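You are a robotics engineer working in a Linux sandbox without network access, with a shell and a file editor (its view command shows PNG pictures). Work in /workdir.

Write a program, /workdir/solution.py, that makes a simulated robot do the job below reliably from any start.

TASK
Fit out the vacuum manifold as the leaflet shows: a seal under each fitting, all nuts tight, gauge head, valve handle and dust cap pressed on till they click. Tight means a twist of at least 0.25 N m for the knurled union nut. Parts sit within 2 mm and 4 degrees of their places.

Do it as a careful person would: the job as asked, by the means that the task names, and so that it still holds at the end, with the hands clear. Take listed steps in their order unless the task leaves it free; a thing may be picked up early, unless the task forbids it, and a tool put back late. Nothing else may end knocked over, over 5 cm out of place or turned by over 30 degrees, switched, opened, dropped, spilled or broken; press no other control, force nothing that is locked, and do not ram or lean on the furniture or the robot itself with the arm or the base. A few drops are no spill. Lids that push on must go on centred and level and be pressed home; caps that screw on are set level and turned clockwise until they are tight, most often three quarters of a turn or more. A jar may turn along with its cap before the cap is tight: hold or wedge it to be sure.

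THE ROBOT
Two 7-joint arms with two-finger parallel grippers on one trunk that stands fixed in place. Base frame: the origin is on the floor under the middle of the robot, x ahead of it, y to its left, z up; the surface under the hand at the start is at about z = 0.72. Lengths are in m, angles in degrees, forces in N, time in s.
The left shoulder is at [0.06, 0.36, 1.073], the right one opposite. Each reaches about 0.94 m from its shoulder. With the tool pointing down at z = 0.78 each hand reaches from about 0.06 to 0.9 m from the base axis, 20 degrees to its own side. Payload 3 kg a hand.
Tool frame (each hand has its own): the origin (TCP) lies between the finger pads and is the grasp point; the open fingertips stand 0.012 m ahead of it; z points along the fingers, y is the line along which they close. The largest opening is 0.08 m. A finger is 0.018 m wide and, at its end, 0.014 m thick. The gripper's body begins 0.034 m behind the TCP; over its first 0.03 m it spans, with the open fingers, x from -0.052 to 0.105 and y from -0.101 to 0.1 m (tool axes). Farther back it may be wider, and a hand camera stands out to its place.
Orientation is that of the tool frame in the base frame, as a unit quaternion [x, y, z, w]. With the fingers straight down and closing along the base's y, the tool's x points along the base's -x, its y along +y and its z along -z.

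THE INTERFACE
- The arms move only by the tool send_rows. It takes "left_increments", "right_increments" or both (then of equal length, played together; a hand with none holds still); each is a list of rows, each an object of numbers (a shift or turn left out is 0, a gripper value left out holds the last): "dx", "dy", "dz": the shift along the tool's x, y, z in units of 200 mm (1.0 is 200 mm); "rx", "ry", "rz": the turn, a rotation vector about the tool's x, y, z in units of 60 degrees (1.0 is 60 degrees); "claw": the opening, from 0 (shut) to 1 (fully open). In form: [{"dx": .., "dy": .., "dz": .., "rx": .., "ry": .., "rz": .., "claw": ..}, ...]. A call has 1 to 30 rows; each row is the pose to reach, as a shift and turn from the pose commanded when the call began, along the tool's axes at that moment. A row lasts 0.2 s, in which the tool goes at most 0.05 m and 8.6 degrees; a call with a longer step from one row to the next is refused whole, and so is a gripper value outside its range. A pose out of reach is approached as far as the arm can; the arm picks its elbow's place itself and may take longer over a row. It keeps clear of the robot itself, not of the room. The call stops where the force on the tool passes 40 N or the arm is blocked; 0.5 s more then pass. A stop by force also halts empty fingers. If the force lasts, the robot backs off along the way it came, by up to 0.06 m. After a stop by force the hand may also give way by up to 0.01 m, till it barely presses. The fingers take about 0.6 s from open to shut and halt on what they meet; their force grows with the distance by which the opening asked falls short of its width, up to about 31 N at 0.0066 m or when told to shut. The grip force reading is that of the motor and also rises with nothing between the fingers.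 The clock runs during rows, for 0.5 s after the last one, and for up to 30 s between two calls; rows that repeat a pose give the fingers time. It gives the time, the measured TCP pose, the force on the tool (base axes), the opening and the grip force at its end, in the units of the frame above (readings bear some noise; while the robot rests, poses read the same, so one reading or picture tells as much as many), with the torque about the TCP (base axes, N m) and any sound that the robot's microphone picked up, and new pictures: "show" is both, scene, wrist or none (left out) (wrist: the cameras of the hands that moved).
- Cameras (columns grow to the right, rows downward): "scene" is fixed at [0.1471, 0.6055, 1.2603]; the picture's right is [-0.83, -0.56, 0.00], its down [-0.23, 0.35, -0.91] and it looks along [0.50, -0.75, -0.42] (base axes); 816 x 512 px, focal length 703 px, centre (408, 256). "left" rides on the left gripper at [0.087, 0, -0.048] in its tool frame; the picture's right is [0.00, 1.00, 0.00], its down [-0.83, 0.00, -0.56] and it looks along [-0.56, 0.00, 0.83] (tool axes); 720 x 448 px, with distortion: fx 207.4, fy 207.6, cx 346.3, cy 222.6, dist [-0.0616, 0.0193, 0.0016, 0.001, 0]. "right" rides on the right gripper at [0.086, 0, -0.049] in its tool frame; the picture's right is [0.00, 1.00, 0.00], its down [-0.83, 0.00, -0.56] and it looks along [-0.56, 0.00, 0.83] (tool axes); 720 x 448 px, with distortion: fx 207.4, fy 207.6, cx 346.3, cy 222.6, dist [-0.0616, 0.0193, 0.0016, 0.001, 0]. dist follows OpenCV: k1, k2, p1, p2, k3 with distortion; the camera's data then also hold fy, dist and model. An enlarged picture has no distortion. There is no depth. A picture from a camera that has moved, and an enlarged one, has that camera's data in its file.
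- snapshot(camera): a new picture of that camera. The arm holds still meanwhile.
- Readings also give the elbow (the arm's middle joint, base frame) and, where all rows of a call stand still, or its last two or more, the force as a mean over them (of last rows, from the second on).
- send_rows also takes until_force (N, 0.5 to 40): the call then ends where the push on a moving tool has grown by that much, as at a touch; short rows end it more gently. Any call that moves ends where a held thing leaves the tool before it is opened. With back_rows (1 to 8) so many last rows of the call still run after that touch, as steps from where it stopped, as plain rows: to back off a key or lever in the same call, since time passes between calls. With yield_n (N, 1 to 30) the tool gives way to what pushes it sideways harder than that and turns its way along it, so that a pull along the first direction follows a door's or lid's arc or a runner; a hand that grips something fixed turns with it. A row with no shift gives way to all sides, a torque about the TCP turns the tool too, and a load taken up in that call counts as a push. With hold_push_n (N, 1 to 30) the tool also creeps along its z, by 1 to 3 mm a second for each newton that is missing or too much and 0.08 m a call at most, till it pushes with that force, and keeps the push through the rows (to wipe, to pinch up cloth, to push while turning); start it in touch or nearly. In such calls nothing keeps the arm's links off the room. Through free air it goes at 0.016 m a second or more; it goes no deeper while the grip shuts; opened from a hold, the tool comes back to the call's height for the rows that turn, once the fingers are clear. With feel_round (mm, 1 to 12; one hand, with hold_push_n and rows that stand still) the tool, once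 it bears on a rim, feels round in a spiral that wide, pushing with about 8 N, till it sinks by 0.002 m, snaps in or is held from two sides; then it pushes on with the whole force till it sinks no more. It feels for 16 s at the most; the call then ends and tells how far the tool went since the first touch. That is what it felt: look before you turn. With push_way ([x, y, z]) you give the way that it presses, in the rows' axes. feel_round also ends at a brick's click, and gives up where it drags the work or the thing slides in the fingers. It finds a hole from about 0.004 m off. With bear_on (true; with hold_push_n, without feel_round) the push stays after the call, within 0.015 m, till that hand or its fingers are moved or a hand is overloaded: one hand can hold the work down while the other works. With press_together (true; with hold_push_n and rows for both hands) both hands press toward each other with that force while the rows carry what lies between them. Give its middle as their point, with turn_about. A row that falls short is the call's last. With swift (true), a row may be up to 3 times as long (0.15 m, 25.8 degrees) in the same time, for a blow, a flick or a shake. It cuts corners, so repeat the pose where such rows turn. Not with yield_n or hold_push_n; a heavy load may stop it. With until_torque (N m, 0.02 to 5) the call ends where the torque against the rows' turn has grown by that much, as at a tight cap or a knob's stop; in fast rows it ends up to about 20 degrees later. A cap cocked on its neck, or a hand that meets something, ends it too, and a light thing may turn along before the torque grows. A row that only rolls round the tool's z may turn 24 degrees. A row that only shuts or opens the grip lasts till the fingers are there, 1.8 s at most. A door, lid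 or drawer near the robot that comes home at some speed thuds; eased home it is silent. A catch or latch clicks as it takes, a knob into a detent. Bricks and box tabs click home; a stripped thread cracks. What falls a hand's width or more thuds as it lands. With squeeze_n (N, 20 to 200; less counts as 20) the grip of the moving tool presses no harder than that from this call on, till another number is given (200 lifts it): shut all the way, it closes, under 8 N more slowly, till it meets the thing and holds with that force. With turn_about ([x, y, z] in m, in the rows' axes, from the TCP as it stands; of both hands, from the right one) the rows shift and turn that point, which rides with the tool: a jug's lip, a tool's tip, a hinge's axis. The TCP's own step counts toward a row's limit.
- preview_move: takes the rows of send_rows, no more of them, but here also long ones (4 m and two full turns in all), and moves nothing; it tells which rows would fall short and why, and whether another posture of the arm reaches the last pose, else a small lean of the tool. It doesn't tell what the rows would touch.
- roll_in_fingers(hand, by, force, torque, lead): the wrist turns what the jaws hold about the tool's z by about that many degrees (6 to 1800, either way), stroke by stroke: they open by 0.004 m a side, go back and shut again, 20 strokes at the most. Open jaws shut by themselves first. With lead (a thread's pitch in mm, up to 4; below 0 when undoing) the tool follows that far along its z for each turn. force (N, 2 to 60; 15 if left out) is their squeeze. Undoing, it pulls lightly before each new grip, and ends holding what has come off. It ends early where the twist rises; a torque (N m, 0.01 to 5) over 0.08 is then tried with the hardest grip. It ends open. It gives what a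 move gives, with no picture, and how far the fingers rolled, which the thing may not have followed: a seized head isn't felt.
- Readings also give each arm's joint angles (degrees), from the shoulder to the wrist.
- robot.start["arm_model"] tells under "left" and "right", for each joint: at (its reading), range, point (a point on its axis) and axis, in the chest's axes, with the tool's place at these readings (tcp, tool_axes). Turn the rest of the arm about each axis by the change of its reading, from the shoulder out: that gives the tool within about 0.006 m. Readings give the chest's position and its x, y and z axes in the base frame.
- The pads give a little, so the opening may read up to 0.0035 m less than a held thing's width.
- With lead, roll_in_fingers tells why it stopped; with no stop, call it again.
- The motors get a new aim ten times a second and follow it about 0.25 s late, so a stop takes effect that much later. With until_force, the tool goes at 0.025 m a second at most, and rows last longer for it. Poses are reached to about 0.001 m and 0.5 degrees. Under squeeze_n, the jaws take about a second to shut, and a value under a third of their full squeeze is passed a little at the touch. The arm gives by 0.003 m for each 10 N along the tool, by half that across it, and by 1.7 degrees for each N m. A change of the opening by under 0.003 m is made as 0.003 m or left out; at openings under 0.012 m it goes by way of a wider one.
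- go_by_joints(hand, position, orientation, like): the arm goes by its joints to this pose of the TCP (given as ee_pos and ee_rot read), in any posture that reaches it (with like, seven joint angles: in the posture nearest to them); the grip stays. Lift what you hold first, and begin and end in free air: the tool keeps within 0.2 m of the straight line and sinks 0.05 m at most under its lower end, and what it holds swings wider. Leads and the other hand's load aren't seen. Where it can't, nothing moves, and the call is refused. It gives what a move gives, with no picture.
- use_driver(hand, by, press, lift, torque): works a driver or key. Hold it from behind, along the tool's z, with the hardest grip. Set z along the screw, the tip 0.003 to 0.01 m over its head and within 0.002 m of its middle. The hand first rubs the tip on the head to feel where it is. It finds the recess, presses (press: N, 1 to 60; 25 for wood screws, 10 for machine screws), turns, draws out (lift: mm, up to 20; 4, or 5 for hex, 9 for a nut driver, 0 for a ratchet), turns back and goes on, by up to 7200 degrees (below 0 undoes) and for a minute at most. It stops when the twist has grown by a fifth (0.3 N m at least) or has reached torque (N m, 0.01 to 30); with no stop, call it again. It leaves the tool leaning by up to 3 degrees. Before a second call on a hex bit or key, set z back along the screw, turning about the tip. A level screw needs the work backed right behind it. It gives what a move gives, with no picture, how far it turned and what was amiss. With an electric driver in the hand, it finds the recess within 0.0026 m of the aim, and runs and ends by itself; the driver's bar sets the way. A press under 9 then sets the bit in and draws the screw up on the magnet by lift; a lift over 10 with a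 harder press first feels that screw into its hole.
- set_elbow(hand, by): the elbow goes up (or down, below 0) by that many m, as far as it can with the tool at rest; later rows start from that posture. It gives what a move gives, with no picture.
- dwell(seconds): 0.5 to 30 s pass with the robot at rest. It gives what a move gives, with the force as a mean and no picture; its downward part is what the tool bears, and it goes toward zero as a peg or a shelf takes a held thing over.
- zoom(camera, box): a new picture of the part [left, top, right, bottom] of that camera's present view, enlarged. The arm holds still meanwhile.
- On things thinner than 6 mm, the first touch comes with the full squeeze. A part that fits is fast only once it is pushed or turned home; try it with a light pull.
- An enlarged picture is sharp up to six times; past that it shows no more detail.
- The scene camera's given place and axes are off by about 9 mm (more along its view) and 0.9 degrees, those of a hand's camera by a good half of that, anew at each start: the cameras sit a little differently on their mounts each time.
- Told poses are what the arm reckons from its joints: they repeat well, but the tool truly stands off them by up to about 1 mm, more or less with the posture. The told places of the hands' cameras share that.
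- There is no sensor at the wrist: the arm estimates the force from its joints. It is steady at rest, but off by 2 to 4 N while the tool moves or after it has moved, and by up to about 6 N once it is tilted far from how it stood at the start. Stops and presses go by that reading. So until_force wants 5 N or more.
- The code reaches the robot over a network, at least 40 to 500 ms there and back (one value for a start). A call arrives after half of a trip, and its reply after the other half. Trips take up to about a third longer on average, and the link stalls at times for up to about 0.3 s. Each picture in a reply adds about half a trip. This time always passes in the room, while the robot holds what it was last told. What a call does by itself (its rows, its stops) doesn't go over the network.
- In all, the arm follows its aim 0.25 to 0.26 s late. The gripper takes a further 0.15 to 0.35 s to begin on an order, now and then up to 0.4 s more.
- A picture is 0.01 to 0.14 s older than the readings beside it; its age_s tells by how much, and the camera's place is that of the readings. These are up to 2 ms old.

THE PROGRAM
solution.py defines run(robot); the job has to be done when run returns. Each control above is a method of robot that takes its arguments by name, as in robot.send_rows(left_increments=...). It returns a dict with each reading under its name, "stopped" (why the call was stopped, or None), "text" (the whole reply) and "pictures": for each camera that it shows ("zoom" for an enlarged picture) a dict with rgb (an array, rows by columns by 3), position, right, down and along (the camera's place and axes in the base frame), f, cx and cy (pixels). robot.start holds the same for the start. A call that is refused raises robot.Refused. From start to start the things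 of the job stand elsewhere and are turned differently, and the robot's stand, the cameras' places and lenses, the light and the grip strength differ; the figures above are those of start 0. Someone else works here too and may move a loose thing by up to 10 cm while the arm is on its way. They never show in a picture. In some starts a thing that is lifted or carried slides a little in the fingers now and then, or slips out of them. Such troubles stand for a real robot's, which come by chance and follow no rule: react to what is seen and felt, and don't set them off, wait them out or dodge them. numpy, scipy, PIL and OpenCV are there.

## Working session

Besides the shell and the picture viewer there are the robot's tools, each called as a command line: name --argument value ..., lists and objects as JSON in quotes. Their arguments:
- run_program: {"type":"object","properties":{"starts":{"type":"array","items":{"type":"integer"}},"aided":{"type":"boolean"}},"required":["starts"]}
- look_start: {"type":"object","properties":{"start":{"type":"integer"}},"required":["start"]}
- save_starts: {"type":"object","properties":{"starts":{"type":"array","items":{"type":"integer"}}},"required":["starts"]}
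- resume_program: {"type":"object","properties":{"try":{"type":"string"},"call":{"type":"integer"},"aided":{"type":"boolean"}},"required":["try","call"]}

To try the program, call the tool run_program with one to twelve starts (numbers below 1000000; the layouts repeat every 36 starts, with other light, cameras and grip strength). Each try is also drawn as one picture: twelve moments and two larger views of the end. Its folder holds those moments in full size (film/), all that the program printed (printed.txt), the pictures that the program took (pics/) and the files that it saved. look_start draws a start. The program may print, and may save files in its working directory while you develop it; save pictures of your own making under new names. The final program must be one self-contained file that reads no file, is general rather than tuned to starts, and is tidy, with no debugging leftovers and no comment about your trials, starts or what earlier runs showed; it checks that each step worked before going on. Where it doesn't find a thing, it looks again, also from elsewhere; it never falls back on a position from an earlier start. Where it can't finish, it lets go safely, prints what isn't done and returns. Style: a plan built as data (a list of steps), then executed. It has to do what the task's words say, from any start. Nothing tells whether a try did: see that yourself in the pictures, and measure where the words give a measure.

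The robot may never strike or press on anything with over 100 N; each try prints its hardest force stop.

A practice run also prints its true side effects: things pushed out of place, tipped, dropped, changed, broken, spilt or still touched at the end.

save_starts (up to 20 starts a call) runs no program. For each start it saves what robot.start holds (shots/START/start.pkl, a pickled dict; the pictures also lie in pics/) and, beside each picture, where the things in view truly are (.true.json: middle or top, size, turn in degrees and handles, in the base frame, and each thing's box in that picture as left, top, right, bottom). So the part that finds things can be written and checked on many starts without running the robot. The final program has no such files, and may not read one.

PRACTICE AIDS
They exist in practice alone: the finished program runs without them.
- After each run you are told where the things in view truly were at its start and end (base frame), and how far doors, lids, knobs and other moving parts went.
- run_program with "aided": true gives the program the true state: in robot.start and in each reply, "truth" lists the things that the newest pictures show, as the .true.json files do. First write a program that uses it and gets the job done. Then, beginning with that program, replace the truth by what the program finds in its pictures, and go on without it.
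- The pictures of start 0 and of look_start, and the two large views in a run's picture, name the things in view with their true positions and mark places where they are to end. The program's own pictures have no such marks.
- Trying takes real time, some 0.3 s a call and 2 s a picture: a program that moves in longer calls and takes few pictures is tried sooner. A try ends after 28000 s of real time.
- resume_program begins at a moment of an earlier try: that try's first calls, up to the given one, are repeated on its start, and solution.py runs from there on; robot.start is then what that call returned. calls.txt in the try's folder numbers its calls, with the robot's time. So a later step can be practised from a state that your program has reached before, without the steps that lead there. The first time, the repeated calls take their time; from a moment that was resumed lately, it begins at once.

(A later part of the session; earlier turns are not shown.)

```bash
cd /workdir && md5sum solution.py && ls runs | tail -15 && cat runs/036_start117/printed.txt && ls runs/036_start117 runs/036_start117/pics | head -120
```

```text
1f72255379a870a67cb0dc89b783b795  solution.py
035_start111
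035_start77
035_start96
036_start117
036_start118
036_start119
036_start120
036_start121
036_start122
036_start123
036_start124
036_start125
036_start126
036_start127
036_start128
Trying to set the seal on port GAUGE: the seal slipped out of the left hand.
Trying to set the seal on port SPARE: the seal is not where it was.
Trying to set the seal on port SPARE: no seal is to be seen.
Trying to set the seal on port SPARE: no seal is to be seen.
Trying to set the seal on port SPARE: no seal is to be seen.
Trying to set the seal on port SPARE: no seal is to be seen.
Trying to set the seal on port SPARE: no seal is to be seen.
Trying to set the seal on port SPARE: no seal is to be seen.
Trying to set the seal on port SPARE: no seal is to be seen.
Trying to set the seal on port SPARE: no seal is to be seen.
Trying to set the seal on port SPARE: no seal is to be seen.
Not done: set the seal on port SPARE; set the sensor tube on port GAUGE; set the vent valve on port VENT; set the hose barb on port PUMP; set the blanking stub on port SPARE; set the union nut on port GAUGE; tighten the union nut on port GAUGE; set the union nut on port VENT; tighten the union nut on port VENT; set the union nut on port PUMP; tighten the union nut on port PUMP; set the union nut on port SPARE; tighten the union nut on port SPARE; set the gauge head on port GAUGE; press home the gauge head on port GAUGE; set the valve handle on port VENT; press home the valve handle on port VENT; set the dust cap on port PUMP; press home the dust cap on port PUMP.
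runs/036_start117:
calls.txt
film
film.png
pics
printed.txt
solution.py

runs/036_start117/pics:
000_left.json
000_left.png
000_right.json
000_right.png
000_scene.json
000_scene.png
005_zoom.json
005_zoom.png
008_zoom.json
008_zoom.png
010_zoom.json
010_zoom.png
013_zoom.json
013_zoom.png
015_zoom.json
015_zoom.png
018_zoom.json
018_zoom.png
023_zoom.json
023_zoom.png
026_zoom.json
026_zoom.png
028_zoom.json
028_zoom.png
031_zoom.json
031_zoom.png
035_zoom.json
035_zoom.png
037_zoom.json
037_zoom.png
040_zoom.json
040_zoom.png
046_zoom.json
046_zoom.png
048_zoom.json
048_zoom.png
051_zoom.json
051_zoom.png
053_zoom.json
053_zoom.png
059_zoom.json
059_zoom.png
062_zoom.json
062_zoom.png
072_zoom.json
072_zoom.png
075_zoom.json
075_zoom.png
081_zoom.json
081_zoom.png
083_zoom.json
083_zoom.png
086_zoom.json
086_zoom.png
088_zoom.json
088_zoom.png
090_zoom.json
090_zoom.png
093_zoom.json
093_zoom.png
096_zoom.json
096_zoom.png
099_zoom.json
099_zoom.png
102_zoom.json
102_zoom.png
106_zoom.json
106_zoom.png
108_zoom.json
108_zoom.png
112_zoom.json
112_zoom.png
114_zoom.json
114_zoom.png
116_zoom.json
116_zoom.png
119_zoom.json
119_zoom.png
123_zoom.json
123_zoom.png
125_zoom.json
125_zoom.png
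127_zoom.json
127_zoom.png
130_zoom.json
130_zoom.png
133_zoom.json
133_zoom.png
144_zoom.json
144_zoom.png
145_zoom.json
145_zoom.png
151_zoom.json
151_zoom.png
156_zoom.json
156_zoom.png
159_zoom.json
159_zoom.png
169_zoom.json
169_zoom.png
170_zoom.json
170_zoom.png
178_zoom.json
178_zoom.png
181_zoom.json
181_zoom.png
184_zoom.json
184_zoom.png
191_zoom.json
191_zoom.png
192_zoom.json
```

View /workdir/runs/036_start117/film.png

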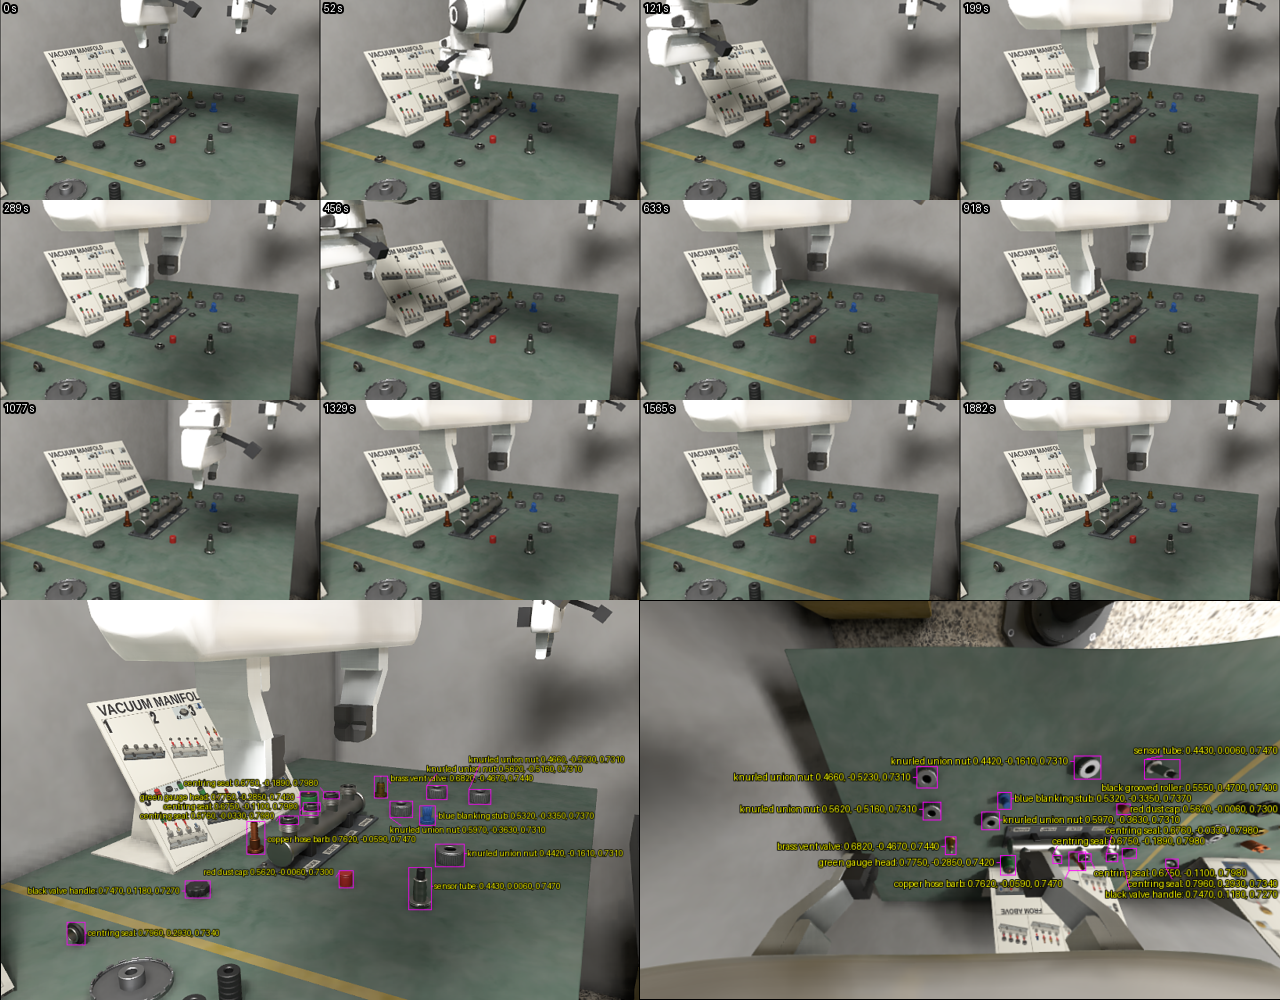

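```bash
cd /workdir && cat pic.py && ls runs/036_start117/pics | grep png | tr '\n' ' ' && wc -l runs/036_start117/calls.txt && sed -n 1,140p runs/036_start117/calls.txt | cut -c1-110
```

```text
import glob,sys
def pic(run,n):
    return sorted(glob.glob(f'/workdir/runs/{run}/pics/*_zoom.png'),key=lambda f:int(f.split('/')[-1].split('_')[0]))[n-1]
if __name__=='__main__':
    from sheet import sheet
    sheet([pic(sys.argv[1],int(n)) for n in sys.argv[4:]],'/workdir/v/a.png',int(sys.argv[2]),int(sys.argv[3]))
000_left.png 000_right.png 000_scene.png 005_zoom.png 008_zoom.png 010_zoom.png 013_zoom.png 015_zoom.png 018_zoom.png 023_zoom.png 026_zoom.png 028_zoom.png 031_zoom.png 035_zoom.png 037_zoom.png 040_zoom.png 046_zoom.png 048_zoom.png 051_zoom.png 053_zoom.png 059_zoom.png 062_zoom.png 072_zoom.png 075_zoom.png 081_zoom.png 083_zoom.png 086_zoom.png 088_zoom.png 090_zoom.png 093_zoom.png 096_zoom.png 099_zoom.png 102_zoom.png 106_zoom.png 108_zoom.png 112_zoom.png 114_zoom.png 116_zoom.png 119_zoom.png 123_zoom.png 125_zoom.png 127_zoom.png 130_zoom.png 133_zoom.png 144_zoom.png 145_zoom.png 151_zoom.png 156_zoom.png 159_zoom.png 169_zoom.png 170_zoom.png 178_zoom.png 181_zoom.png 184_zoom.png 191_zoom.png 192_zoom.png 201_zoom.png 203_zoom.png 206_zoom.png 208_zoom.png 210_zoom.png 212_zoom.png 214_zoom.png 218_zoom.png 220_zoom.png 222_zoom.png 226_zoom.png 228_zoom.png 231_zoom.png 234_zoom.png 236_zoom.png 238_zoom.png 242_zoom.png 244_zoom.png 246_zoom.png 249_zoom.png 252_zoom.png 255_zoom.png 257_zoom.png 261_zoom.png 263_zoom.png 265_zoom.png 267_zoom.png 269_zoom.png 271_zoom.png 276_zoom.png 278_zoom.png 280_zoom.png 283_zoom.png 285_zoom.png 289_zoom.png 291_zoom.png 293_zoom.png 295_zoom.png 299_zoom.png 301_zoom.png 304_zoom.png 308_zoom.png 311_zoom.png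 313_zoom.png 315_zoom.png 318_zoom.png 320_zoom.png 322_zoom.png 324_zoom.png 327_zoom.png 329_zoom.png 332_zoom.png 334_zoom.png 336_zoom.png 340_zoom.png 342_zoom.png 345_zoom.png 347_zoom.png 349_zoom.png 351_zoom.png 354_zoom.png 356_zoom.png 359_zoom.png 362_zoom.png 364_zoom.png 366_zoom.png 368_zoom.png 370_zoom.png 372_zoom.png 377_zoom.png 379_zoom.png 381_zoom.png 384_zoom.png 386_zoom.png 389_zoom.png 391_zoom.png 394_zoom.png 397_zoom.png 400_zoom.png 402_zoom.png 404_zoom.png 406_zoom.png 410_zoom.png 412_zoom.png 415_zoom.png 417_zoom.png 419_zoom.png 421_zoom.png 423_zoom.png 425_zoom.png 430_zoom.png 432_zoom.png 435_zoom.png 438_zoom.png 440_zoom.png 443_zoom.png 445_zoom.png 447_zoom.png 449_zoom.png 453_zoom.png 455_zoom.png 457_zoom.png 461_zoom.png 463_zoom.png 465_zoom.png 467_zoom.png 469_zoom.png 471_zoom.png 476_zoom.png 478_zoom.png 480_zoom.png 483_zoom.png 485_zoom.png 488_zoom.png 490_zoom.png 492_zoom.png 494_zoom.png 499_zoom.png 501_zoom.png 503_zoom.png 506_zoom.png 508_zoom.png 510_zoom.png 512_zoom.png 514_zoom.png 516_zoom.png 521_zoom.png 523_zoom.png 525_zoom.png 528_zoom.png 530_zoom.png 532_zoom.png 534_zoom.png 536_zoom.png 538_zoom.png 541_zoom.png 543_zoom.png 546_zoom.png 550_zoom.png 552_zoom.png 554_zoom.png 556_zoom.png 558_zoom.png 560_zoom.png 564_zoom.png 566_zoom.png 569_zoom.png 573_zoom.png 575_zoom.png 577_zoom.png 579_zoom.png 581_zoom.png 583_zoom.png 586_zoom.png 588_zoom.png 590_zoom.png 594_zoom.png 596_zoom.png 599_zoom.png 601_zoom.png 603_zoom.png 605_zoom.png 609_zoom.png 611_zoom.png 614_zoom.png 617_zoom.png 619_zoom.png 621_zoom.png 623_zoom.png 625_zoom.png 627_zoom.png 631_zoom.png 633_zoom.png 635_zoom.png 639_zoom.png 641_zoom.png 643_zoom.png 645_zoom.png 647_zoom.png 649_zoom.png 653_zoom.png 655_zoom.png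 658_zoom.png 662_zoom.png 664_zoom.png 666_zoom.png 668_zoom.png 670_zoom.png 672_zoom.png 675_zoom.png 677_zoom.png 679_zoom.png 683_zoom.png 685_zoom.png 687_zoom.png 689_zoom.png 692_zoom.png 694_zoom.png 698_zoom.png 700_zoom.png 703_zoom.png 706_zoom.png 708_zoom.png 711_zoom.png 713_zoom.png 715_zoom.png 717_zoom.png 720_zoom.png 722_zoom.png 724_zoom.png 729_zoom.png 731_zoom.png 733_zoom.png 735_zoom.png 737_zoom.png 739_zoom.png 742_zoom.png 744_zoom.png 747_zoom.png 750_zoom.png 753_zoom.png 755_zoom.png 757_zoom.png 759_zoom.png 761_zoom.png 765_zoom.png 767_zoom.png 769_zoom.png 773_zoom.png 775_zoom.png 777_zoom.png 779_zoom.png 781_zoom.png 783_zoom.png 787_zoom.png 789_zoom.png 792_zoom.png 795_zoom.png 797_zoom.png 799_zoom.png 802_zoom.png 804_zoom.png 806_zoom.png 809_zoom.png 811_zoom.png 813_zoom.png 817_zoom.png 819_zoom.png 821_zoom.png 823_zoom.png 825_zoom.png 827_zoom.png 831_zoom.png 833_zoom.png 836_zoom.png 840_zoom.png 842_zoom.png 844_zoom.png 846_zoom.png 848_zoom.png 850_zoom.png 853_zoom.png 855_zoom.png 857_zoom.png 797 runs/036_start117/calls.txt
1 4.3 s send_rows
2 5.8 s go_by_joints
3 8.5 s send_rows
4 8.7 s zoom
5 11.8 s send_rows
6 11.9 s zoom
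7 15.0 s send_rows
8 15.2 s zoom
9 18.8 s send_rows
10 19.0 s zoom
11 22.0 s send_rows
12 22.2 s zoom
13 25.3 s send_rows
14 25.4 s zoom
15 29.1 s send_rows
16 30.7 s go_by_joints
17 34.8 s send_rows
18 35.0 s zoom
19 38.0 s send_rows
20 38.2 s zoom
21 41.0 s send_rows
22 41.2 s zoom
23 46.5 s send_rows
24 46.7 s zoom
25 48.4 s set_elbow
26 51.9 s send_rows
27 52.1 s zoom
28 55.9 s send_rows
29 56.0 s zoom
30 59.6 s send_rows
31 59.8 s zoom
32 66.8 s send_rows
33 68.5 s go_by_joints
34 73.2 s send_rows
35 73.4 s zoom
36 77.2 s send_rows
37 77.3 s zoom
38 81.1 s send_rows
39 81.5 s zoom
40 85.0 s send_rows
41 85.2 s zoom
42 111.8 s set_elbow
43 116.5 s send_rows
44 121.5 s send_rows
45 121.7 s zoom
46 122.5 s preview_move
47 125.7 s send_rows
48 126.0 s zoom
49 127.3 s send_rows
50 129.0 s send_rows
51 130.3 s send_rows
52 131.4 s send_rows
53 132.8 s send_rows
54 134.1 s send_rows
55 137.6 s send_rows
56 137.8 s zoom
57 145.1 s send_rows
58 145.3 s zoom
59 147.7 s set_elbow
60 154.0 s send_rows
61 155.3 s go_by_joints
62 157.5 s send_rows
63 157.7 s zoom
64 160.9 s send_rows
65 161.1 s zoom
66 164.3 s send_rows
67 164.5 s zoom
68 168.4 s send_rows
69 168.6 s zoom
70 171.8 s send_rows
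71 172.0 s zoom
72 175.2 s send_rows
73 175.4 s zoom
74 179.2 s send_rows
75 183.7 s send_rows
76 183.8 s zoom
77 187.0 s send_rows
78 187.2 s zoom
79 188.5 s set_elbow
80 191.2 s send_rows
81 191.4 s zoom
82 199.5 s send_rows
83 205.9 s send_rows
84 206.1 s zoom
85 209.3 s send_rows
86 209.5 s zoom
87 211.1 s set_elbow
88 213.6 s send_rows
89 213.8 s zoom
90 217.6 s send_rows
91 217.8 s zoom
92 220.7 s send_rows
93 220.9 s zoom
94 224.1 s send_rows
95 224.3 s zoom
96 230.9 s send_rows
97 237.3 s send_rows
98 237.4 s zoom
99 240.6 s send_rows
100 240.8 s zoom
101 243.6 s send_rows
102 243.8 s zoom
103 256.6 s send_rows
104 257.0 s zoom
105 257.8 s preview_move
106 261.0 s send_rows
107 261.2 s zoom
108 263.1 s send_rows
109 264.2 s send_rows
110 265.3 s send_rows
111 266.6 s send_rows
112 267.7 s send_rows
113 269.3 s send_rows
114 272.1 s send_rows
115 273.4 s send_rows
116 275.5 s send_rows
117 275.7 s zoom
118 276.1 s zoom
119 277.3 s send_rows
120 278.2 s send_rows
121 280.1 s send_rows
122 281.5 s send_rows
123 282.6 s send_rows
124 282.8 s zoom
125 289.2 s send_rows
126 291.0 s go_by_joints
127 296.4 s send_rows
128 296.6 s zoom
129 297.3 s preview_move
130 300.6 s send_rows
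131 300.7 s zoom
132 302.7 s send_rows
133 303.8 s send_rows
134 305.4 s send_rows
135 306.5 s send_rows
136 308.1 s send_rows
137 310.8 s send_rows
138 312.1 s send_rows
139 314.2 s send_rows
140 314.4 s zoom
```

```bash
cd /workdir && wc -l src/*.py && cat src/a_head.py src/b_shape.py
```

```text
   75 src/a_head.py
  166 src/b_shape.py
  231 src/c_view.py
  319 src/d_bench.py
  300 src/e_arm.py
  184 src/f_choice.py
  566 src/g_job.py
 1841 total
"""Fit out the vacuum manifold: four seals, four fittings, four union nuts and three push-on tops.

Every part is a turned shape, so it is found by laying its outline on the edges in the hand cameras' pictures.
Grasps and paths are checked against a height map of the bench. The job itself is the list that plan() returns.
"""
import contextlib
import copy
import functools
import itertools
from collections import Counter
from dataclasses import dataclass, field, replace

import cv2
import numpy as np
from scipy.ndimage import maximum_filter1d
from scipy.optimize import least_squares
from scipy.spatial import Delaunay, cKDTree
from scipy.spatial.transform import Rotation

MM = 0.001
AHEAD, LEFT, UP = np.eye(3)
TABLE = 0.72


class Trouble(Exception):
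    """Something did not go as planned; the step is taken up again from what can be seen."""


class Lost(Trouble):
    """A part is no longer where it was known to be."""

    def __init__(self, text, near):
        super().__init__(text)
        self.near = np.array([*near[:2], TABLE])


def unit(v):
    v = np.asarray(v, float)
    return v / np.linalg.norm(v, axis=-1, keepdims=True)


def spin(vector):
    """The rotation matrix of a rotation vector given in degrees."""
    return Rotation.from_rotvec(vector, degrees=True).as_matrix()


def angle_between(a, b):
    return float(np.degrees(np.arctan2(np.linalg.norm(np.cross(a, b)), np.dot(a, b))))


def across(axis):
    """Two unit vectors square to the axis and to each other."""
    u = unit(np.cross(axis, LEFT if abs(axis[1]) < 0.8 else AHEAD))
    return u, np.cross(axis, u)


def bearing(degrees):
    """The level unit vector at that angle from straight ahead."""
    a = np.radians(degrees)
    return np.stack([np.cos(a), np.sin(a), np.zeros_like(a)], axis=-1)


def apart(a, b):
    """The distance between points as seen from above."""
    return np.linalg.norm((np.asarray(a) - np.asarray(b))[..., :2], axis=-1)


def lattice(*ways):
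    """All shifts made of steps along some directions; each way is (direction, reach, step)."""
    shifts = np.zeros((1, 3))
    for direction, reach, step in ways:
        count = int(round(reach / step))
        shifts = (shifts[:, None] + np.arange(-count, count + 1)[:, None] * step * np.asarray(direction, float)).reshape(-1, 3)
    return shifts


# ---------------------------------------------------------------- the parts' shapes

RIM, LOBED = "rim", "lobed"
LOBES, LOBE_RISE = 8, 1.1 * MM
GREY = (0.08, 0.045)


class Shape:
    """A turned body. Each section is a closed line of (radius, height) in mm; a third entry marks a crisp or a lobed rim."""

    CELL = 0.1 * MM

    def __init__(self, *sections):
        self.sections = sections
        lines = [np.array([p[:2] for p in section], float) * MM for section in sections]
        self.corners = np.vstack(lines)
        self.rims = [(p[0] * MM, p[1] * MM, p[2] == LOBED) for section in sections for p in section if len(p) > 2]
        self.radius, self.height = self.corners.max(axis=0)
        self.lowest = self.corners[:, 1].min()
        self.middle = (self.height + self.lowest) / 2
        self.phase = 0.0
        solid = np.zeros((np.array([self.height - self.lowest, self.radius]) / self.CELL).astype(int) + 3, np.uint8)
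        for line in lines:
            cv2.fillPoly(solid, [np.round((line - [0, self.lowest]) / self.CELL + [0, 1]).astype(np.int32)], 1)
        self.solid = cv2.erode(solid, np.ones((3, 3), np.uint8)).astype(bool)
        sides = [(a, b) for line in lines for a, b in zip(line, np.roll(line, -1, axis=0))]
        self.walls = [(a, b) for a, b in sides if b[1] - a[1] > 2.5 * MM and min(a[0], b[0]) > 0]
        rings = np.vstack([np.linspace(a, b, int(np.linalg.norm(b - a) / MM) + 2)[1:] for a, b in sides])
        self.skin = np.vstack([r * bearing(np.linspace(0, 360, int(2 * np.pi * r / MM) + 2)) + h * UP for r, h in rings])

    def under(self, other, height):
        """This shape with another one set on it at that height."""
        return Shape(*self.sections, *([(p[0], p[1] + height / MM, *p[2:]) for p in section] for section in other.sections))

    def variants(self, count):
        """The shape at several turns of its lobes, if it has any."""
        if not any(lobed for _, _, lobed in self.rims):
            return [self]
        shapes = [copy.copy(self) for _ in range(count)]
        for k, shape in enumerate(shapes):
            shape.phase = 2 * np.pi * k / count
        return shapes

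    def surface(self, base, axis):
        return base + self.skin @ np.array([*across(axis), axis])

    def lift(self, axis):
        """How high the base is when the shape rests on a level surface with this axis."""
        return float(np.max(self.corners[:, 0] * np.hypot(axis[0], axis[1]) - self.corners[:, 1] * axis[2]))

    def meets(self, other):
        """How high over the other shape's base this one's is when, 2 mm off centre, it comes down on it."""
        under = np.where(self.solid.any(axis=0), self.solid.argmax(axis=0), 1e6)
        over = maximum_filter1d(np.where(other.solid.any(axis=0), len(other.solid) - other.solid[::-1].argmax(axis=0), -1e6), 41)
        return max(top - bottom for top, bottom in zip(over, under)) * self.CELL + other.lowest - self.lowest

    def hides(self, base, axis, points, eye):
        """Which of the points this body hides from the eye."""
        ray = unit(eye - points)
        start = points - base
        reach = np.hypot(self.radius, self.height - self.middle)
        nearest = np.sum((self.middle * axis - start) * ray, axis=1)
        first = np.maximum(nearest - reach, 0.35 * MM)
        steps = first[:, None] + np.maximum(nearest + reach - first, 0)[:, None] * np.linspace(0, 1, 48) ** 1.5
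        h = (start @ axis)[:, None] + steps * (ray @ axis)[:, None]
        squared = np.sum(start ** 2, axis=1)[:, None] + 2 * steps * np.sum(start * ray, axis=1)[:, None] + steps ** 2
        r = np.sqrt(np.maximum(squared - h * h, 0))
        row = np.clip((h - self.lowest) / self.CELL + 1.5, 0, self.solid.shape[0] - 1).astype(int)
        col = np.minimum(r / self.CELL + 0.5, self.solid.shape[1] - 1).astype(int)
        return self.solid[row, col].any(axis=1)

    def outline(self, base, axis, eye, step):
        """Points about a step apart, with their tangents, along the rims and flanks that the eye sees."""
        u, v = across(axis)
        points, tangents = [], []
        for r, h, lobed in self.rims:
            a = np.linspace(0, 2 * np.pi, max(12, int(2 * np.pi * r / step)), endpoint=False)[:, None]
            out, wave = np.cos(a) * u + np.sin(a) * v, LOBES * a + self.phase
            points.append(base + h * axis + (r + lobed * LOBE_RISE * (1 + np.cos(wave))) * out)
            tangents.append(unit(r * (np.cos(a) * v - np.sin(a) * u) - lobed * LOBE_RISE * LOBES * np.sin(wave) * out))
        rise = (eye - base) @ axis
        off = np.linalg.norm(eye - base - rise * axis) + 1e-9
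        u = (eye - base - rise * axis) / off
        v = np.cross(axis, u)
        for (r0, h0), (r1, h1) in self.walls:
            cos = (r0 + (r1 - r0) / (h1 - h0) * (rise - h0)) / off
            if abs(cos) < 0.9:
                count = max(2, int((h1 - h0) / step))
                t = (np.arange(count)[:, None] + 0.5) / count
                for side in (-1, 1):
                    out = cos * u + side * np.sqrt(1 - cos * cos) * v
                    run = (r1 - r0) * out + (h1 - h0) * axis
                    points.append(base + r0 * out + h0 * axis + t * run)
                    tangents.append(np.tile(unit(run), (count, 1)))
        points, tangents = np.vstack(points), np.vstack(tangents)
        seen = ~self.hides(base, axis, points, eye)
        return points[seen], tangents[seen]


@dataclass(eq=False)
class Kind:
    name: str
    shape: Shape
    seat: float          # mm from the port's top up to its base, once it is set on
    tint: tuple = GREY   # log(red / green) and log(blue / green), against the table's
    width: float = 19    # mm across, where the pads hold it
    holds: tuple = ()    # mm over its base at which it may be held, the best first
    lying: float = 90    # degrees that its axis leans when it lies on its side; 0 if it always falls flat
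    slides: float = 0    # mm over its seat from which it slides down by itself
    sinks: float = 0     # mm that it goes down when it is made fast
    sure: float = 0.3    # the score at which a close fit is believed

    def likeness(self, tint):
        """How well a tint, paler or deeper, matches this kind's."""
        own, seen = np.subtract(self.tint, GREY), np.subtract(tint, GREY)
        depth = np.clip(seen @ own / (own @ own + 1e-9), 0.35, 1.8)
        return float(np.exp(-np.sum((seen - depth * own) ** 2) / (0.12 + 0.15 * depth * np.linalg.norm(own)) ** 2))

    def resting_axes(self):
        """Upright, upside down if its ends are alike in width, and on its side in many directions."""
        lean = np.radians(self.lying)
        sideways = np.sin(lean) * bearing(np.arange(0, 360, 15.0)) + np.cos(lean) * UP
        return [UP, *[-UP] * (self.lying == 90), *sideways] if lean else [UP]


FLANGE = [(0, 4.5), (10.5, 4.5), (10.5, 0.8, RIM), (11.3, 0, RIM), (15, 0), (15.5, 0.5, RIM), (15.5, 6.4, RIM), (15, 7, RIM)]
PORT = Kind("port", Shape([
    (10.35, -14), (16, -14), (16, -12.5), (17, -11.75, RIM), (17, -1.4, RIM), (16.1, -0.5, RIM), (15.55, 0, RIM), (11.3, 0, RIM),
    (10.35, -1.1, RIM)]), seat=0)
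SEAL = Kind("seal", Shape([
    (7.95, 0.5), (8.4, 0), (9.25, 0, RIM), (10.05, 1, RIM), (10.05, 4), (13.35, 4, RIM), (15.05, 6, RIM), (13.35, 8, RIM),
    (10.05, 8, RIM), (10.05, 11, RIM), (9.25, 12, RIM), (8.4, 12), (7.95, 11.5, RIM)]), seat=-4, width=30, holds=(6,), lying=0)
SENSOR = Kind("sensor tube", Shape(FLANGE + [
    (9.5, 7, RIM), (9.5, 39, RIM), (8.5, 40, RIM), (6, 40.5, RIM), (6, 53, RIM), (5, 54, RIM), (0, 54)]),
    seat=4, holds=(27, 21, 33, 36), lying=100.4)
VALVE = Kind("vent valve", Shape(FLANGE + [
    (9.5, 7, RIM), (9.5, 31, RIM), (8.5, 32, RIM), (4, 32.4, RIM), (4, 47, RIM), (3, 48, RIM), (0, 48)]),
    seat=4, tint=(0.25, -0.4), holds=(23, 19, 27), lying=103.7)
BARB = Kind("hose barb", Shape(FLANGE + [
    (9.5, 7, RIM), (9.5, 23, RIM), (8.5, 24, RIM), (6.9, 24.3, RIM), (5.9, 30), (6.9, 30.3, RIM), (5.9, 36), (6.9, 36.3, RIM),
    (5.9, 42), (6.9, 42.3, RIM), (5.9, 48), (6.9, 48.3, RIM), (5.8, 54, RIM), (4.25, 54, RIM), (4.25, 44), (0, 44)]),
    seat=4, tint=(0.5, -0.21), holds=(19, 17), lying=101.5)
STUB = Kind("blanking stub", Shape(FLANGE + [
    (8.5, 7, RIM), (8.5, 16), (9.3, 16), (9.3, 33.5), (8.4, 33.5, RIM), (7.85, 34, RIM), (0, 34)]),
    seat=4, tint=(-0.25, 0.45), holds=(24, 20, 29), lying=103)
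NUT = Kind("union nut", Shape([
    (18.5, 0, RIM), (21.4, 0), (22, 0.6, RIM), (22, 2), (22.7, 2), (22.7, 20.5), (22, 20.5), (22, 21.75, RIM), (20.95, 22.8, RIM),
    (11.1, 22.8, RIM), (10.15, 21.85, RIM), (10.15, 19.6, RIM), (18.5, 19)]),
    seat=-2.7, width=45.5, holds=(12, 16, 19), slides=5, sinks=5.3)
HEAD = Kind("gauge head", Shape([
    (0, 13), (6.3, 13), (6.3, 0, RIM), (18.6, 0), (19, 0.35, RIM), (19, 13.1, RIM), (18.6, 14), (19, 14.75, RIM), (19, 38.6, RIM),
    (18, 39.8, RIM), (17.55, 40.5), (17.55, 42.15, RIM), (16.05, 43.7, RIM), (3.05, 44, RIM), (2.45, 44.8, RIM), (0, 44.8)]),
    seat=49.3, tint=(-0.19, -0.16), width=38, holds=(26, 20, 34), sinks=5.5)
HANDLE = Kind("valve handle", Shape([
    (0, 11), (4.2, 11), (4.2, 0, RIM), (9, 0, RIM), (9, 3), (15.5, 3, LOBED), (15.5, 5), (15.5, 7), (15.5, 9), (15.5, 11), (15.5, 13),
    (15.5, 13.5, LOBED), (15.4, 14, RIM), (8.5, 14, RIM), (8, 15, RIM), (0, 15)]),
    seat=42.5, width=35, holds=(8.5, 11), sinks=2, sure=0.2)
CAP = Kind("dust cap", Shape([
    (0, 16), (7, 16), (7, 0, RIM), (9.7, 0), (10.3, 0.65, RIM), (10.3, 16, RIM), (10, 17), (10.3, 18), (10.3, 18.75, RIM),
    (9.05, 20, RIM), (0, 20)]), seat=42.8, tint=(0.72, 0.02), width=20.6, holds=(11, 15), sinks=1)

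# What the leaflet puts on each port, from the bottom up.
LABELS = ("GAUGE", "VENT", "PUMP", "SPARE")
PILES = ((SEAL, SENSOR, NUT, HEAD), (SEAL, VALVE, NUT, HANDLE), (SEAL, BARB, NUT, CAP), (SEAL, STUB, NUT))
STOCK = [kind for pile in PILES for kind in pile]
```

```bash
cd /workdir && cat src/c_view.py
```

```text
# ---------------------------------------------------------------- pictures

@dataclass
class Fit:
    shape: Shape
    base: np.ndarray
    axis: np.ndarray
    score: float = 0.0  # the share of the visible outline that lies on edges
    share: float = 1.0  # the share of the outline that is visible

    @property
    def centre(self):
        return self.base + self.shape.middle * self.axis

    @property
    def leans(self):
        """Whether it stands on neither of its ends."""
        return abs(self.axis[2]) < 0.985

    def turned(self, axis):
        return Fit(self.shape, self.centre - self.shape.middle * axis, axis)

    def carried(self, origin, axes):
        """This fit, given in a frame with that origin and those axes, in the base frame."""
        return Fit(self.shape, origin + axes @ self.base, axes @ self.axis, self.score, self.share)

    def within(self, origin, axes):
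        """This fit in a frame with that origin and those axes."""
        return self.carried(-origin @ axes, axes.T)

    @property
    def screen(self):
        return functools.partial(self.shape.hides, self.base, self.axis)


@dataclass
class Camera:
    mount: np.ndarray = field(default_factory=lambda: np.zeros(6))  # its shift and turn from where it is told to be
    table: np.ndarray = None                                        # the log colour that the table has in its pictures


class View:
    """An enlarged picture from a hand camera, with its edges. Screens tell which points are hidden in it."""

    def __init__(self, picture, camera, screens=(), scale=1.0):
        self.rgb = cv2.resize(picture["rgb"], None, fx=scale, fy=scale, interpolation=cv2.INTER_AREA)
        self.camera, self.screens = camera, list(screens)
        self.f, self.centre = scale * picture["f"], scale * np.array([picture["cx"], picture["cy"]]) - 0.5
        self.told_axes = Rotation.from_matrix(np.array([picture[k] for k in ("right", "down", "along")]).T).as_matrix()
        self.told_eye = np.array(picture["position"], float)
        self.size = np.array(self.rgb.shape[1::-1])
        self.remount(camera.mount)
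        self.find_edges()

    def remount(self, mount):
        """Correct the told camera pose by a shift and a turn in the camera's own axes."""
        self.eye = self.told_eye + self.told_axes @ mount[:3]
        self.axes = self.told_axes @ spin(mount[3:])

    def logs(self, blur):
        return np.log(cv2.GaussianBlur(self.rgb.astype(np.float32), (0, 0), blur) + 30)

    def find_edges(self):
        image = self.logs(0.9)
        gx = cv2.Scharr(image, -1, 1, 0, scale=1 / 32)
        gy = cv2.Scharr(image, -1, 0, 1, scale=1 / 32)
        xx, yy, xy = (gx * gx).sum(2), (gy * gy).sum(2), (gx * gy).sum(2)
        strength = np.sqrt(np.hypot(xx - yy, 2 * xy))
        angle = 0.5 * np.arctan2(2 * xy, xx - yy)
        floor = max(0.008, 2.6 * float(np.percentile(strength, 35)))
        nx, ny = np.cos(angle), np.sin(angle)
        cols, rows = np.meshgrid(*(np.arange(n, dtype=np.float32) for n in self.size))
        ahead = cv2.remap(strength, cols + nx, rows + ny, cv2.INTER_LINEAR, borderValue=9)
        behind = cv2.remap(strength, cols - nx, rows - ny, cv2.INTER_LINEAR, borderValue=9)
        crest = (strength > floor) & (strength >= ahead) & (strength > behind)
        s, a, b = strength[crest], ahead[crest], behind[crest]
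        self.normals = np.column_stack([nx[crest], ny[crest]]).astype(float)
        self.edges = np.column_stack([cols[crest], rows[crest]]) + self.normals * (0.5 * (a - b) / (2 * s - a - b))[:, None]
        self.weights = s * s / (s * s + (1.8 * floor) ** 2)
        self.tree = cKDTree(self.edges)
        self.grain = np.zeros(strength.shape + (2,), np.float32)
        self.grain[crest] = self.weights[:, None] * np.column_stack([np.cos(2 * angle[crest]), np.sin(2 * angle[crest])])
        self.crest, self.blurred = crest, (None, None)

    def only(self, wanted):
        """This view with only some of its edges."""
        view = copy.copy(self)
        view.grain, view.weights, view.blurred = self.grain.copy(), self.weights * wanted, (None, None)
        view.grain[self.crest] *= wanted[:, None]
        return view

    def project(self, points):
        local = (points - self.eye) @ self.axes
        return local[..., :2] / np.maximum(local[..., 2:], 1e-3) * self.f + self.centre

    def on_level(self, pixels, z):
        flat = (np.asarray(pixels, float) - self.centre) / self.f
        rays = np.concatenate([flat, np.ones(flat.shape[:-1] + (1,))], axis=-1) @ self.axes.T
        return self.eye + rays * ((z - self.eye[2]) / np.minimum(rays[..., 2:], -0.05))

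    def shows(self, points, margin=2):
        pixels = self.project(points)
        return np.all((pixels >= margin) & (pixels <= self.size - 1 - margin), axis=-1)

    def clear(self, points, screens=()):
        """Which points are in the picture and not hidden."""
        keep = self.shows(points)
        for screen in (*self.screens, *screens):
            keep[keep] = ~screen(points[keep], self.eye)
        return keep

    def pixel(self, point):
        """The size of a pixel at a point."""
        return max((point - self.eye) @ self.axes[:, 2], 0.02) / self.f

    def trace(self, fit, step, screens=()):
        """A part's outline where the picture can show it: points, pixels, normals, and the share that is left."""
        points, tangents = fit.shape.outline(fit.base, fit.axis, self.eye, step)
        keep = self.clear(points, screens)
        pixels = self.project(points[keep])
        run = self.project(points[keep] + 1e-5 * tangents[keep]) - pixels
        run /= np.linalg.norm(run, axis=1, keepdims=True) + 1e-12
        return points[keep], pixels, run[:, ::-1] * [-1, 1], float(keep.mean())

    def match(self, pixels, normals, gate):
        """For each outline point, how far along its normal the nearest edge of like direction lies, and its weight."""
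        far, index = self.tree.query(pixels, k=10, distance_upper_bound=gate + 1.0)
        index = np.minimum(index, len(self.edges) - 1)
        far = np.where(np.abs(np.einsum("nkc,nc->nk", self.normals[index], normals)) > 0.92, far, np.inf)
        rows, best = np.arange(len(pixels)), far.argmin(axis=1)
        chosen = index[rows, best]
        gap = np.sum((self.edges[chosen] - pixels) * normals, axis=1)
        return gap, np.isfinite(far[rows, best]) * np.clip(1 - (gap / gate) ** 2, 0, 1) ** 2 * self.weights[chosen]

    def sweep(self, fit, shifts, blur, screens=()):
        """The shift of a part at which edges of like direction, blurred by so many pixels, best cover its outline."""
        points, _, normals, share = self.trace(fit, max(1.5 * MM, 4 * self.pixel(fit.base)), screens)
        if len(points) < 12:
            return Fit(fit.shape, fit.base, fit.axis, 0.0, share)
        if self.blurred[0] != blur:
            self.blurred = blur, cv2.GaussianBlur(self.grain, (0, 0), blur) * (2.5 * blur)
        wanted = np.column_stack([normals[:, 0] ** 2 - normals[:, 1] ** 2, 2 * normals[:, 0] * normals[:, 1]]).astype(np.float32)
        local = ((points - self.eye) @ self.axes).astype(np.float32)
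        scores = []
        for chunk in np.array_split((shifts @ self.axes).astype(np.float32), len(shifts) // 1000 + 1):
            scale = np.float32(self.f) / np.maximum(local[:, 2] + chunk[:, 2:], 1e-3)
            cols, rows = ((local[:, k] + chunk[:, k:k + 1]) * scale + np.float32(self.centre[k]) for k in (0, 1))
            found = cv2.remap(self.blurred[1], cols, rows, cv2.INTER_LINEAR)
            scores.append(np.clip(found[..., 0] * wanted[:, 0] + found[..., 1] * wanted[:, 1], -0.3, 1.0).mean(axis=1))
        scores = np.concatenate(scores)
        return Fit(fit.shape, fit.base + shifts[scores.argmax()], fit.axis, float(scores.max()), share)

    def evenness(self, fit, screens=()):
        """How well edges bear out an outline in its worst direction, as a share of the mean. A mere straight line gives none."""
        _, pixels, normals, _ = self.trace(fit, max(0.7 * MM, 2.5 * self.pixel(fit.base)), screens)
        weight, along = self.match(pixels, normals, 1.5)[1], (normals @ bearing(np.arange(0, 180, 10.0))[:, :2].T) ** 2
        return float(np.min(weight @ along / (along.sum(axis=0) * weight.mean() + 1e-9)))

    def tint(self, fit, screens=()):
        """The tint of a part's visible surface."""
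        points = fit.shape.surface(fit.base, fit.axis)[::13]
        points = points[self.clear(points, [fit.screen, *screens])]
        if not len(points):
            return GREY
        cols, rows = np.round(self.project(points)).astype(int).T
        red, green, blue = np.median(np.log(self.rgb[rows, cols] + 30.0), axis=0) - self.camera.table
        return red - green, blue - green


def settle(views, fit, ways, turns=(), screens=(), gates=(3.0, 2.2, 1.6, 1.2, 1.2)):
    """Draw a part's outline onto the nearest edges. Ways and turns are the shifts and rotation vectors that it may well take."""
    ways, turns = np.reshape(ways, (-1, 3)), np.radians(np.reshape(turns, (-1, 3)))
    moved = np.zeros(len(ways) + len(turns))
    for gate in gates:
        stiffness, pull, weights, shares = np.eye(len(moved)), -moved, [], []
        for view in views:
            points, pixels, normals, share = view.trace(fit, max(0.7 * MM, 2.5 * view.pixel(fit.base)), screens)
            shares.append(share)
            if len(points) < 12:
                continue
            gap, weight = view.match(pixels, normals, gate)
            motions = [*ways, *(np.cross(turn, points - fit.centre) for turn in turns)]
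            slopes = np.array([np.sum((view.project(points + 0.01 * m) - pixels) * normals, axis=1) / 0.01 for m in motions])
            stiffness, pull = stiffness + slopes * weight @ slopes.T / 1.5 ** 2, pull + slopes * weight @ gap / 1.5 ** 2
            weights.append(weight)
        if not weights:
            return Fit(fit.shape, fit.base, fit.axis, 0.0, 0.0)
        change = np.linalg.solve(stiffness, pull)
        moved += change
        axis = spin(np.degrees(change[len(ways):] @ turns)) @ fit.axis
        fit = Fit(fit.shape, fit.centre + change[:len(ways)] @ ways - fit.shape.middle * axis, axis,
                  float(np.concatenate(weights).mean()), max(shares))
    return fit


def best(fits):
    return max(fits, key=lambda fit: fit.score * min(1.0, 0.3 + fit.share * 1.4))


def unless(fit, rival):
    """A fit, unless its rival is clearly better."""
    return rival if rival.score > 1.2 * fit.score else fit


def locate(view, fit, ways, turns=(), screens=()):
    """Fit a part that may have shifted by up to each of the ways, and turned by about each of the turns."""
    pixel = view.pixel(fit.centre)
    sight = unit(fit.centre - view.eye)
    reaches = np.linalg.norm(ways, axis=1)
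    directions = np.array(ways) / reaches[:, None]
    seen = np.maximum(np.linalg.norm(np.cross(directions, sight), axis=1), fit.shape.radius / np.linalg.norm(fit.centre - view.eye))
    blur = max(1.5, round(float(np.max(reaches * seen)) / pixel / 24, 1))
    shifts = lattice(*zip(directions, reaches, 1.4 * blur * pixel / seen))
    axes = [spin(np.array(signs) @ np.reshape(turns, (-1, 3))) @ fit.axis for signs in itertools.product((0, -1, 1), repeat=len(turns))]
    fit = best(view.sweep(Fit(shape, fit.base, fit.axis).turned(axis), shifts, blur, screens)
               for axis in axes for shape in fit.shape.variants(3))
    shifts = lattice(*zip(directions, np.minimum(reaches, 1.5 * blur * pixel / seen), 1.2 * pixel / seen))
    fit = best(view.sweep(Fit(shape, fit.base, fit.axis), shifts, 1.2, screens) for shape in fit.shape.variants(16))
    return settle([view], fit, ways, turns, screens)


def level(reach):
    return [reach * AHEAD, reach * LEFT]


def facing(view, point, reach, depth):
    """Ways across and along the line of sight."""
    sight = unit(point - view.eye)
    return [reach * way for way in across(sight)] + [depth * sight]
```

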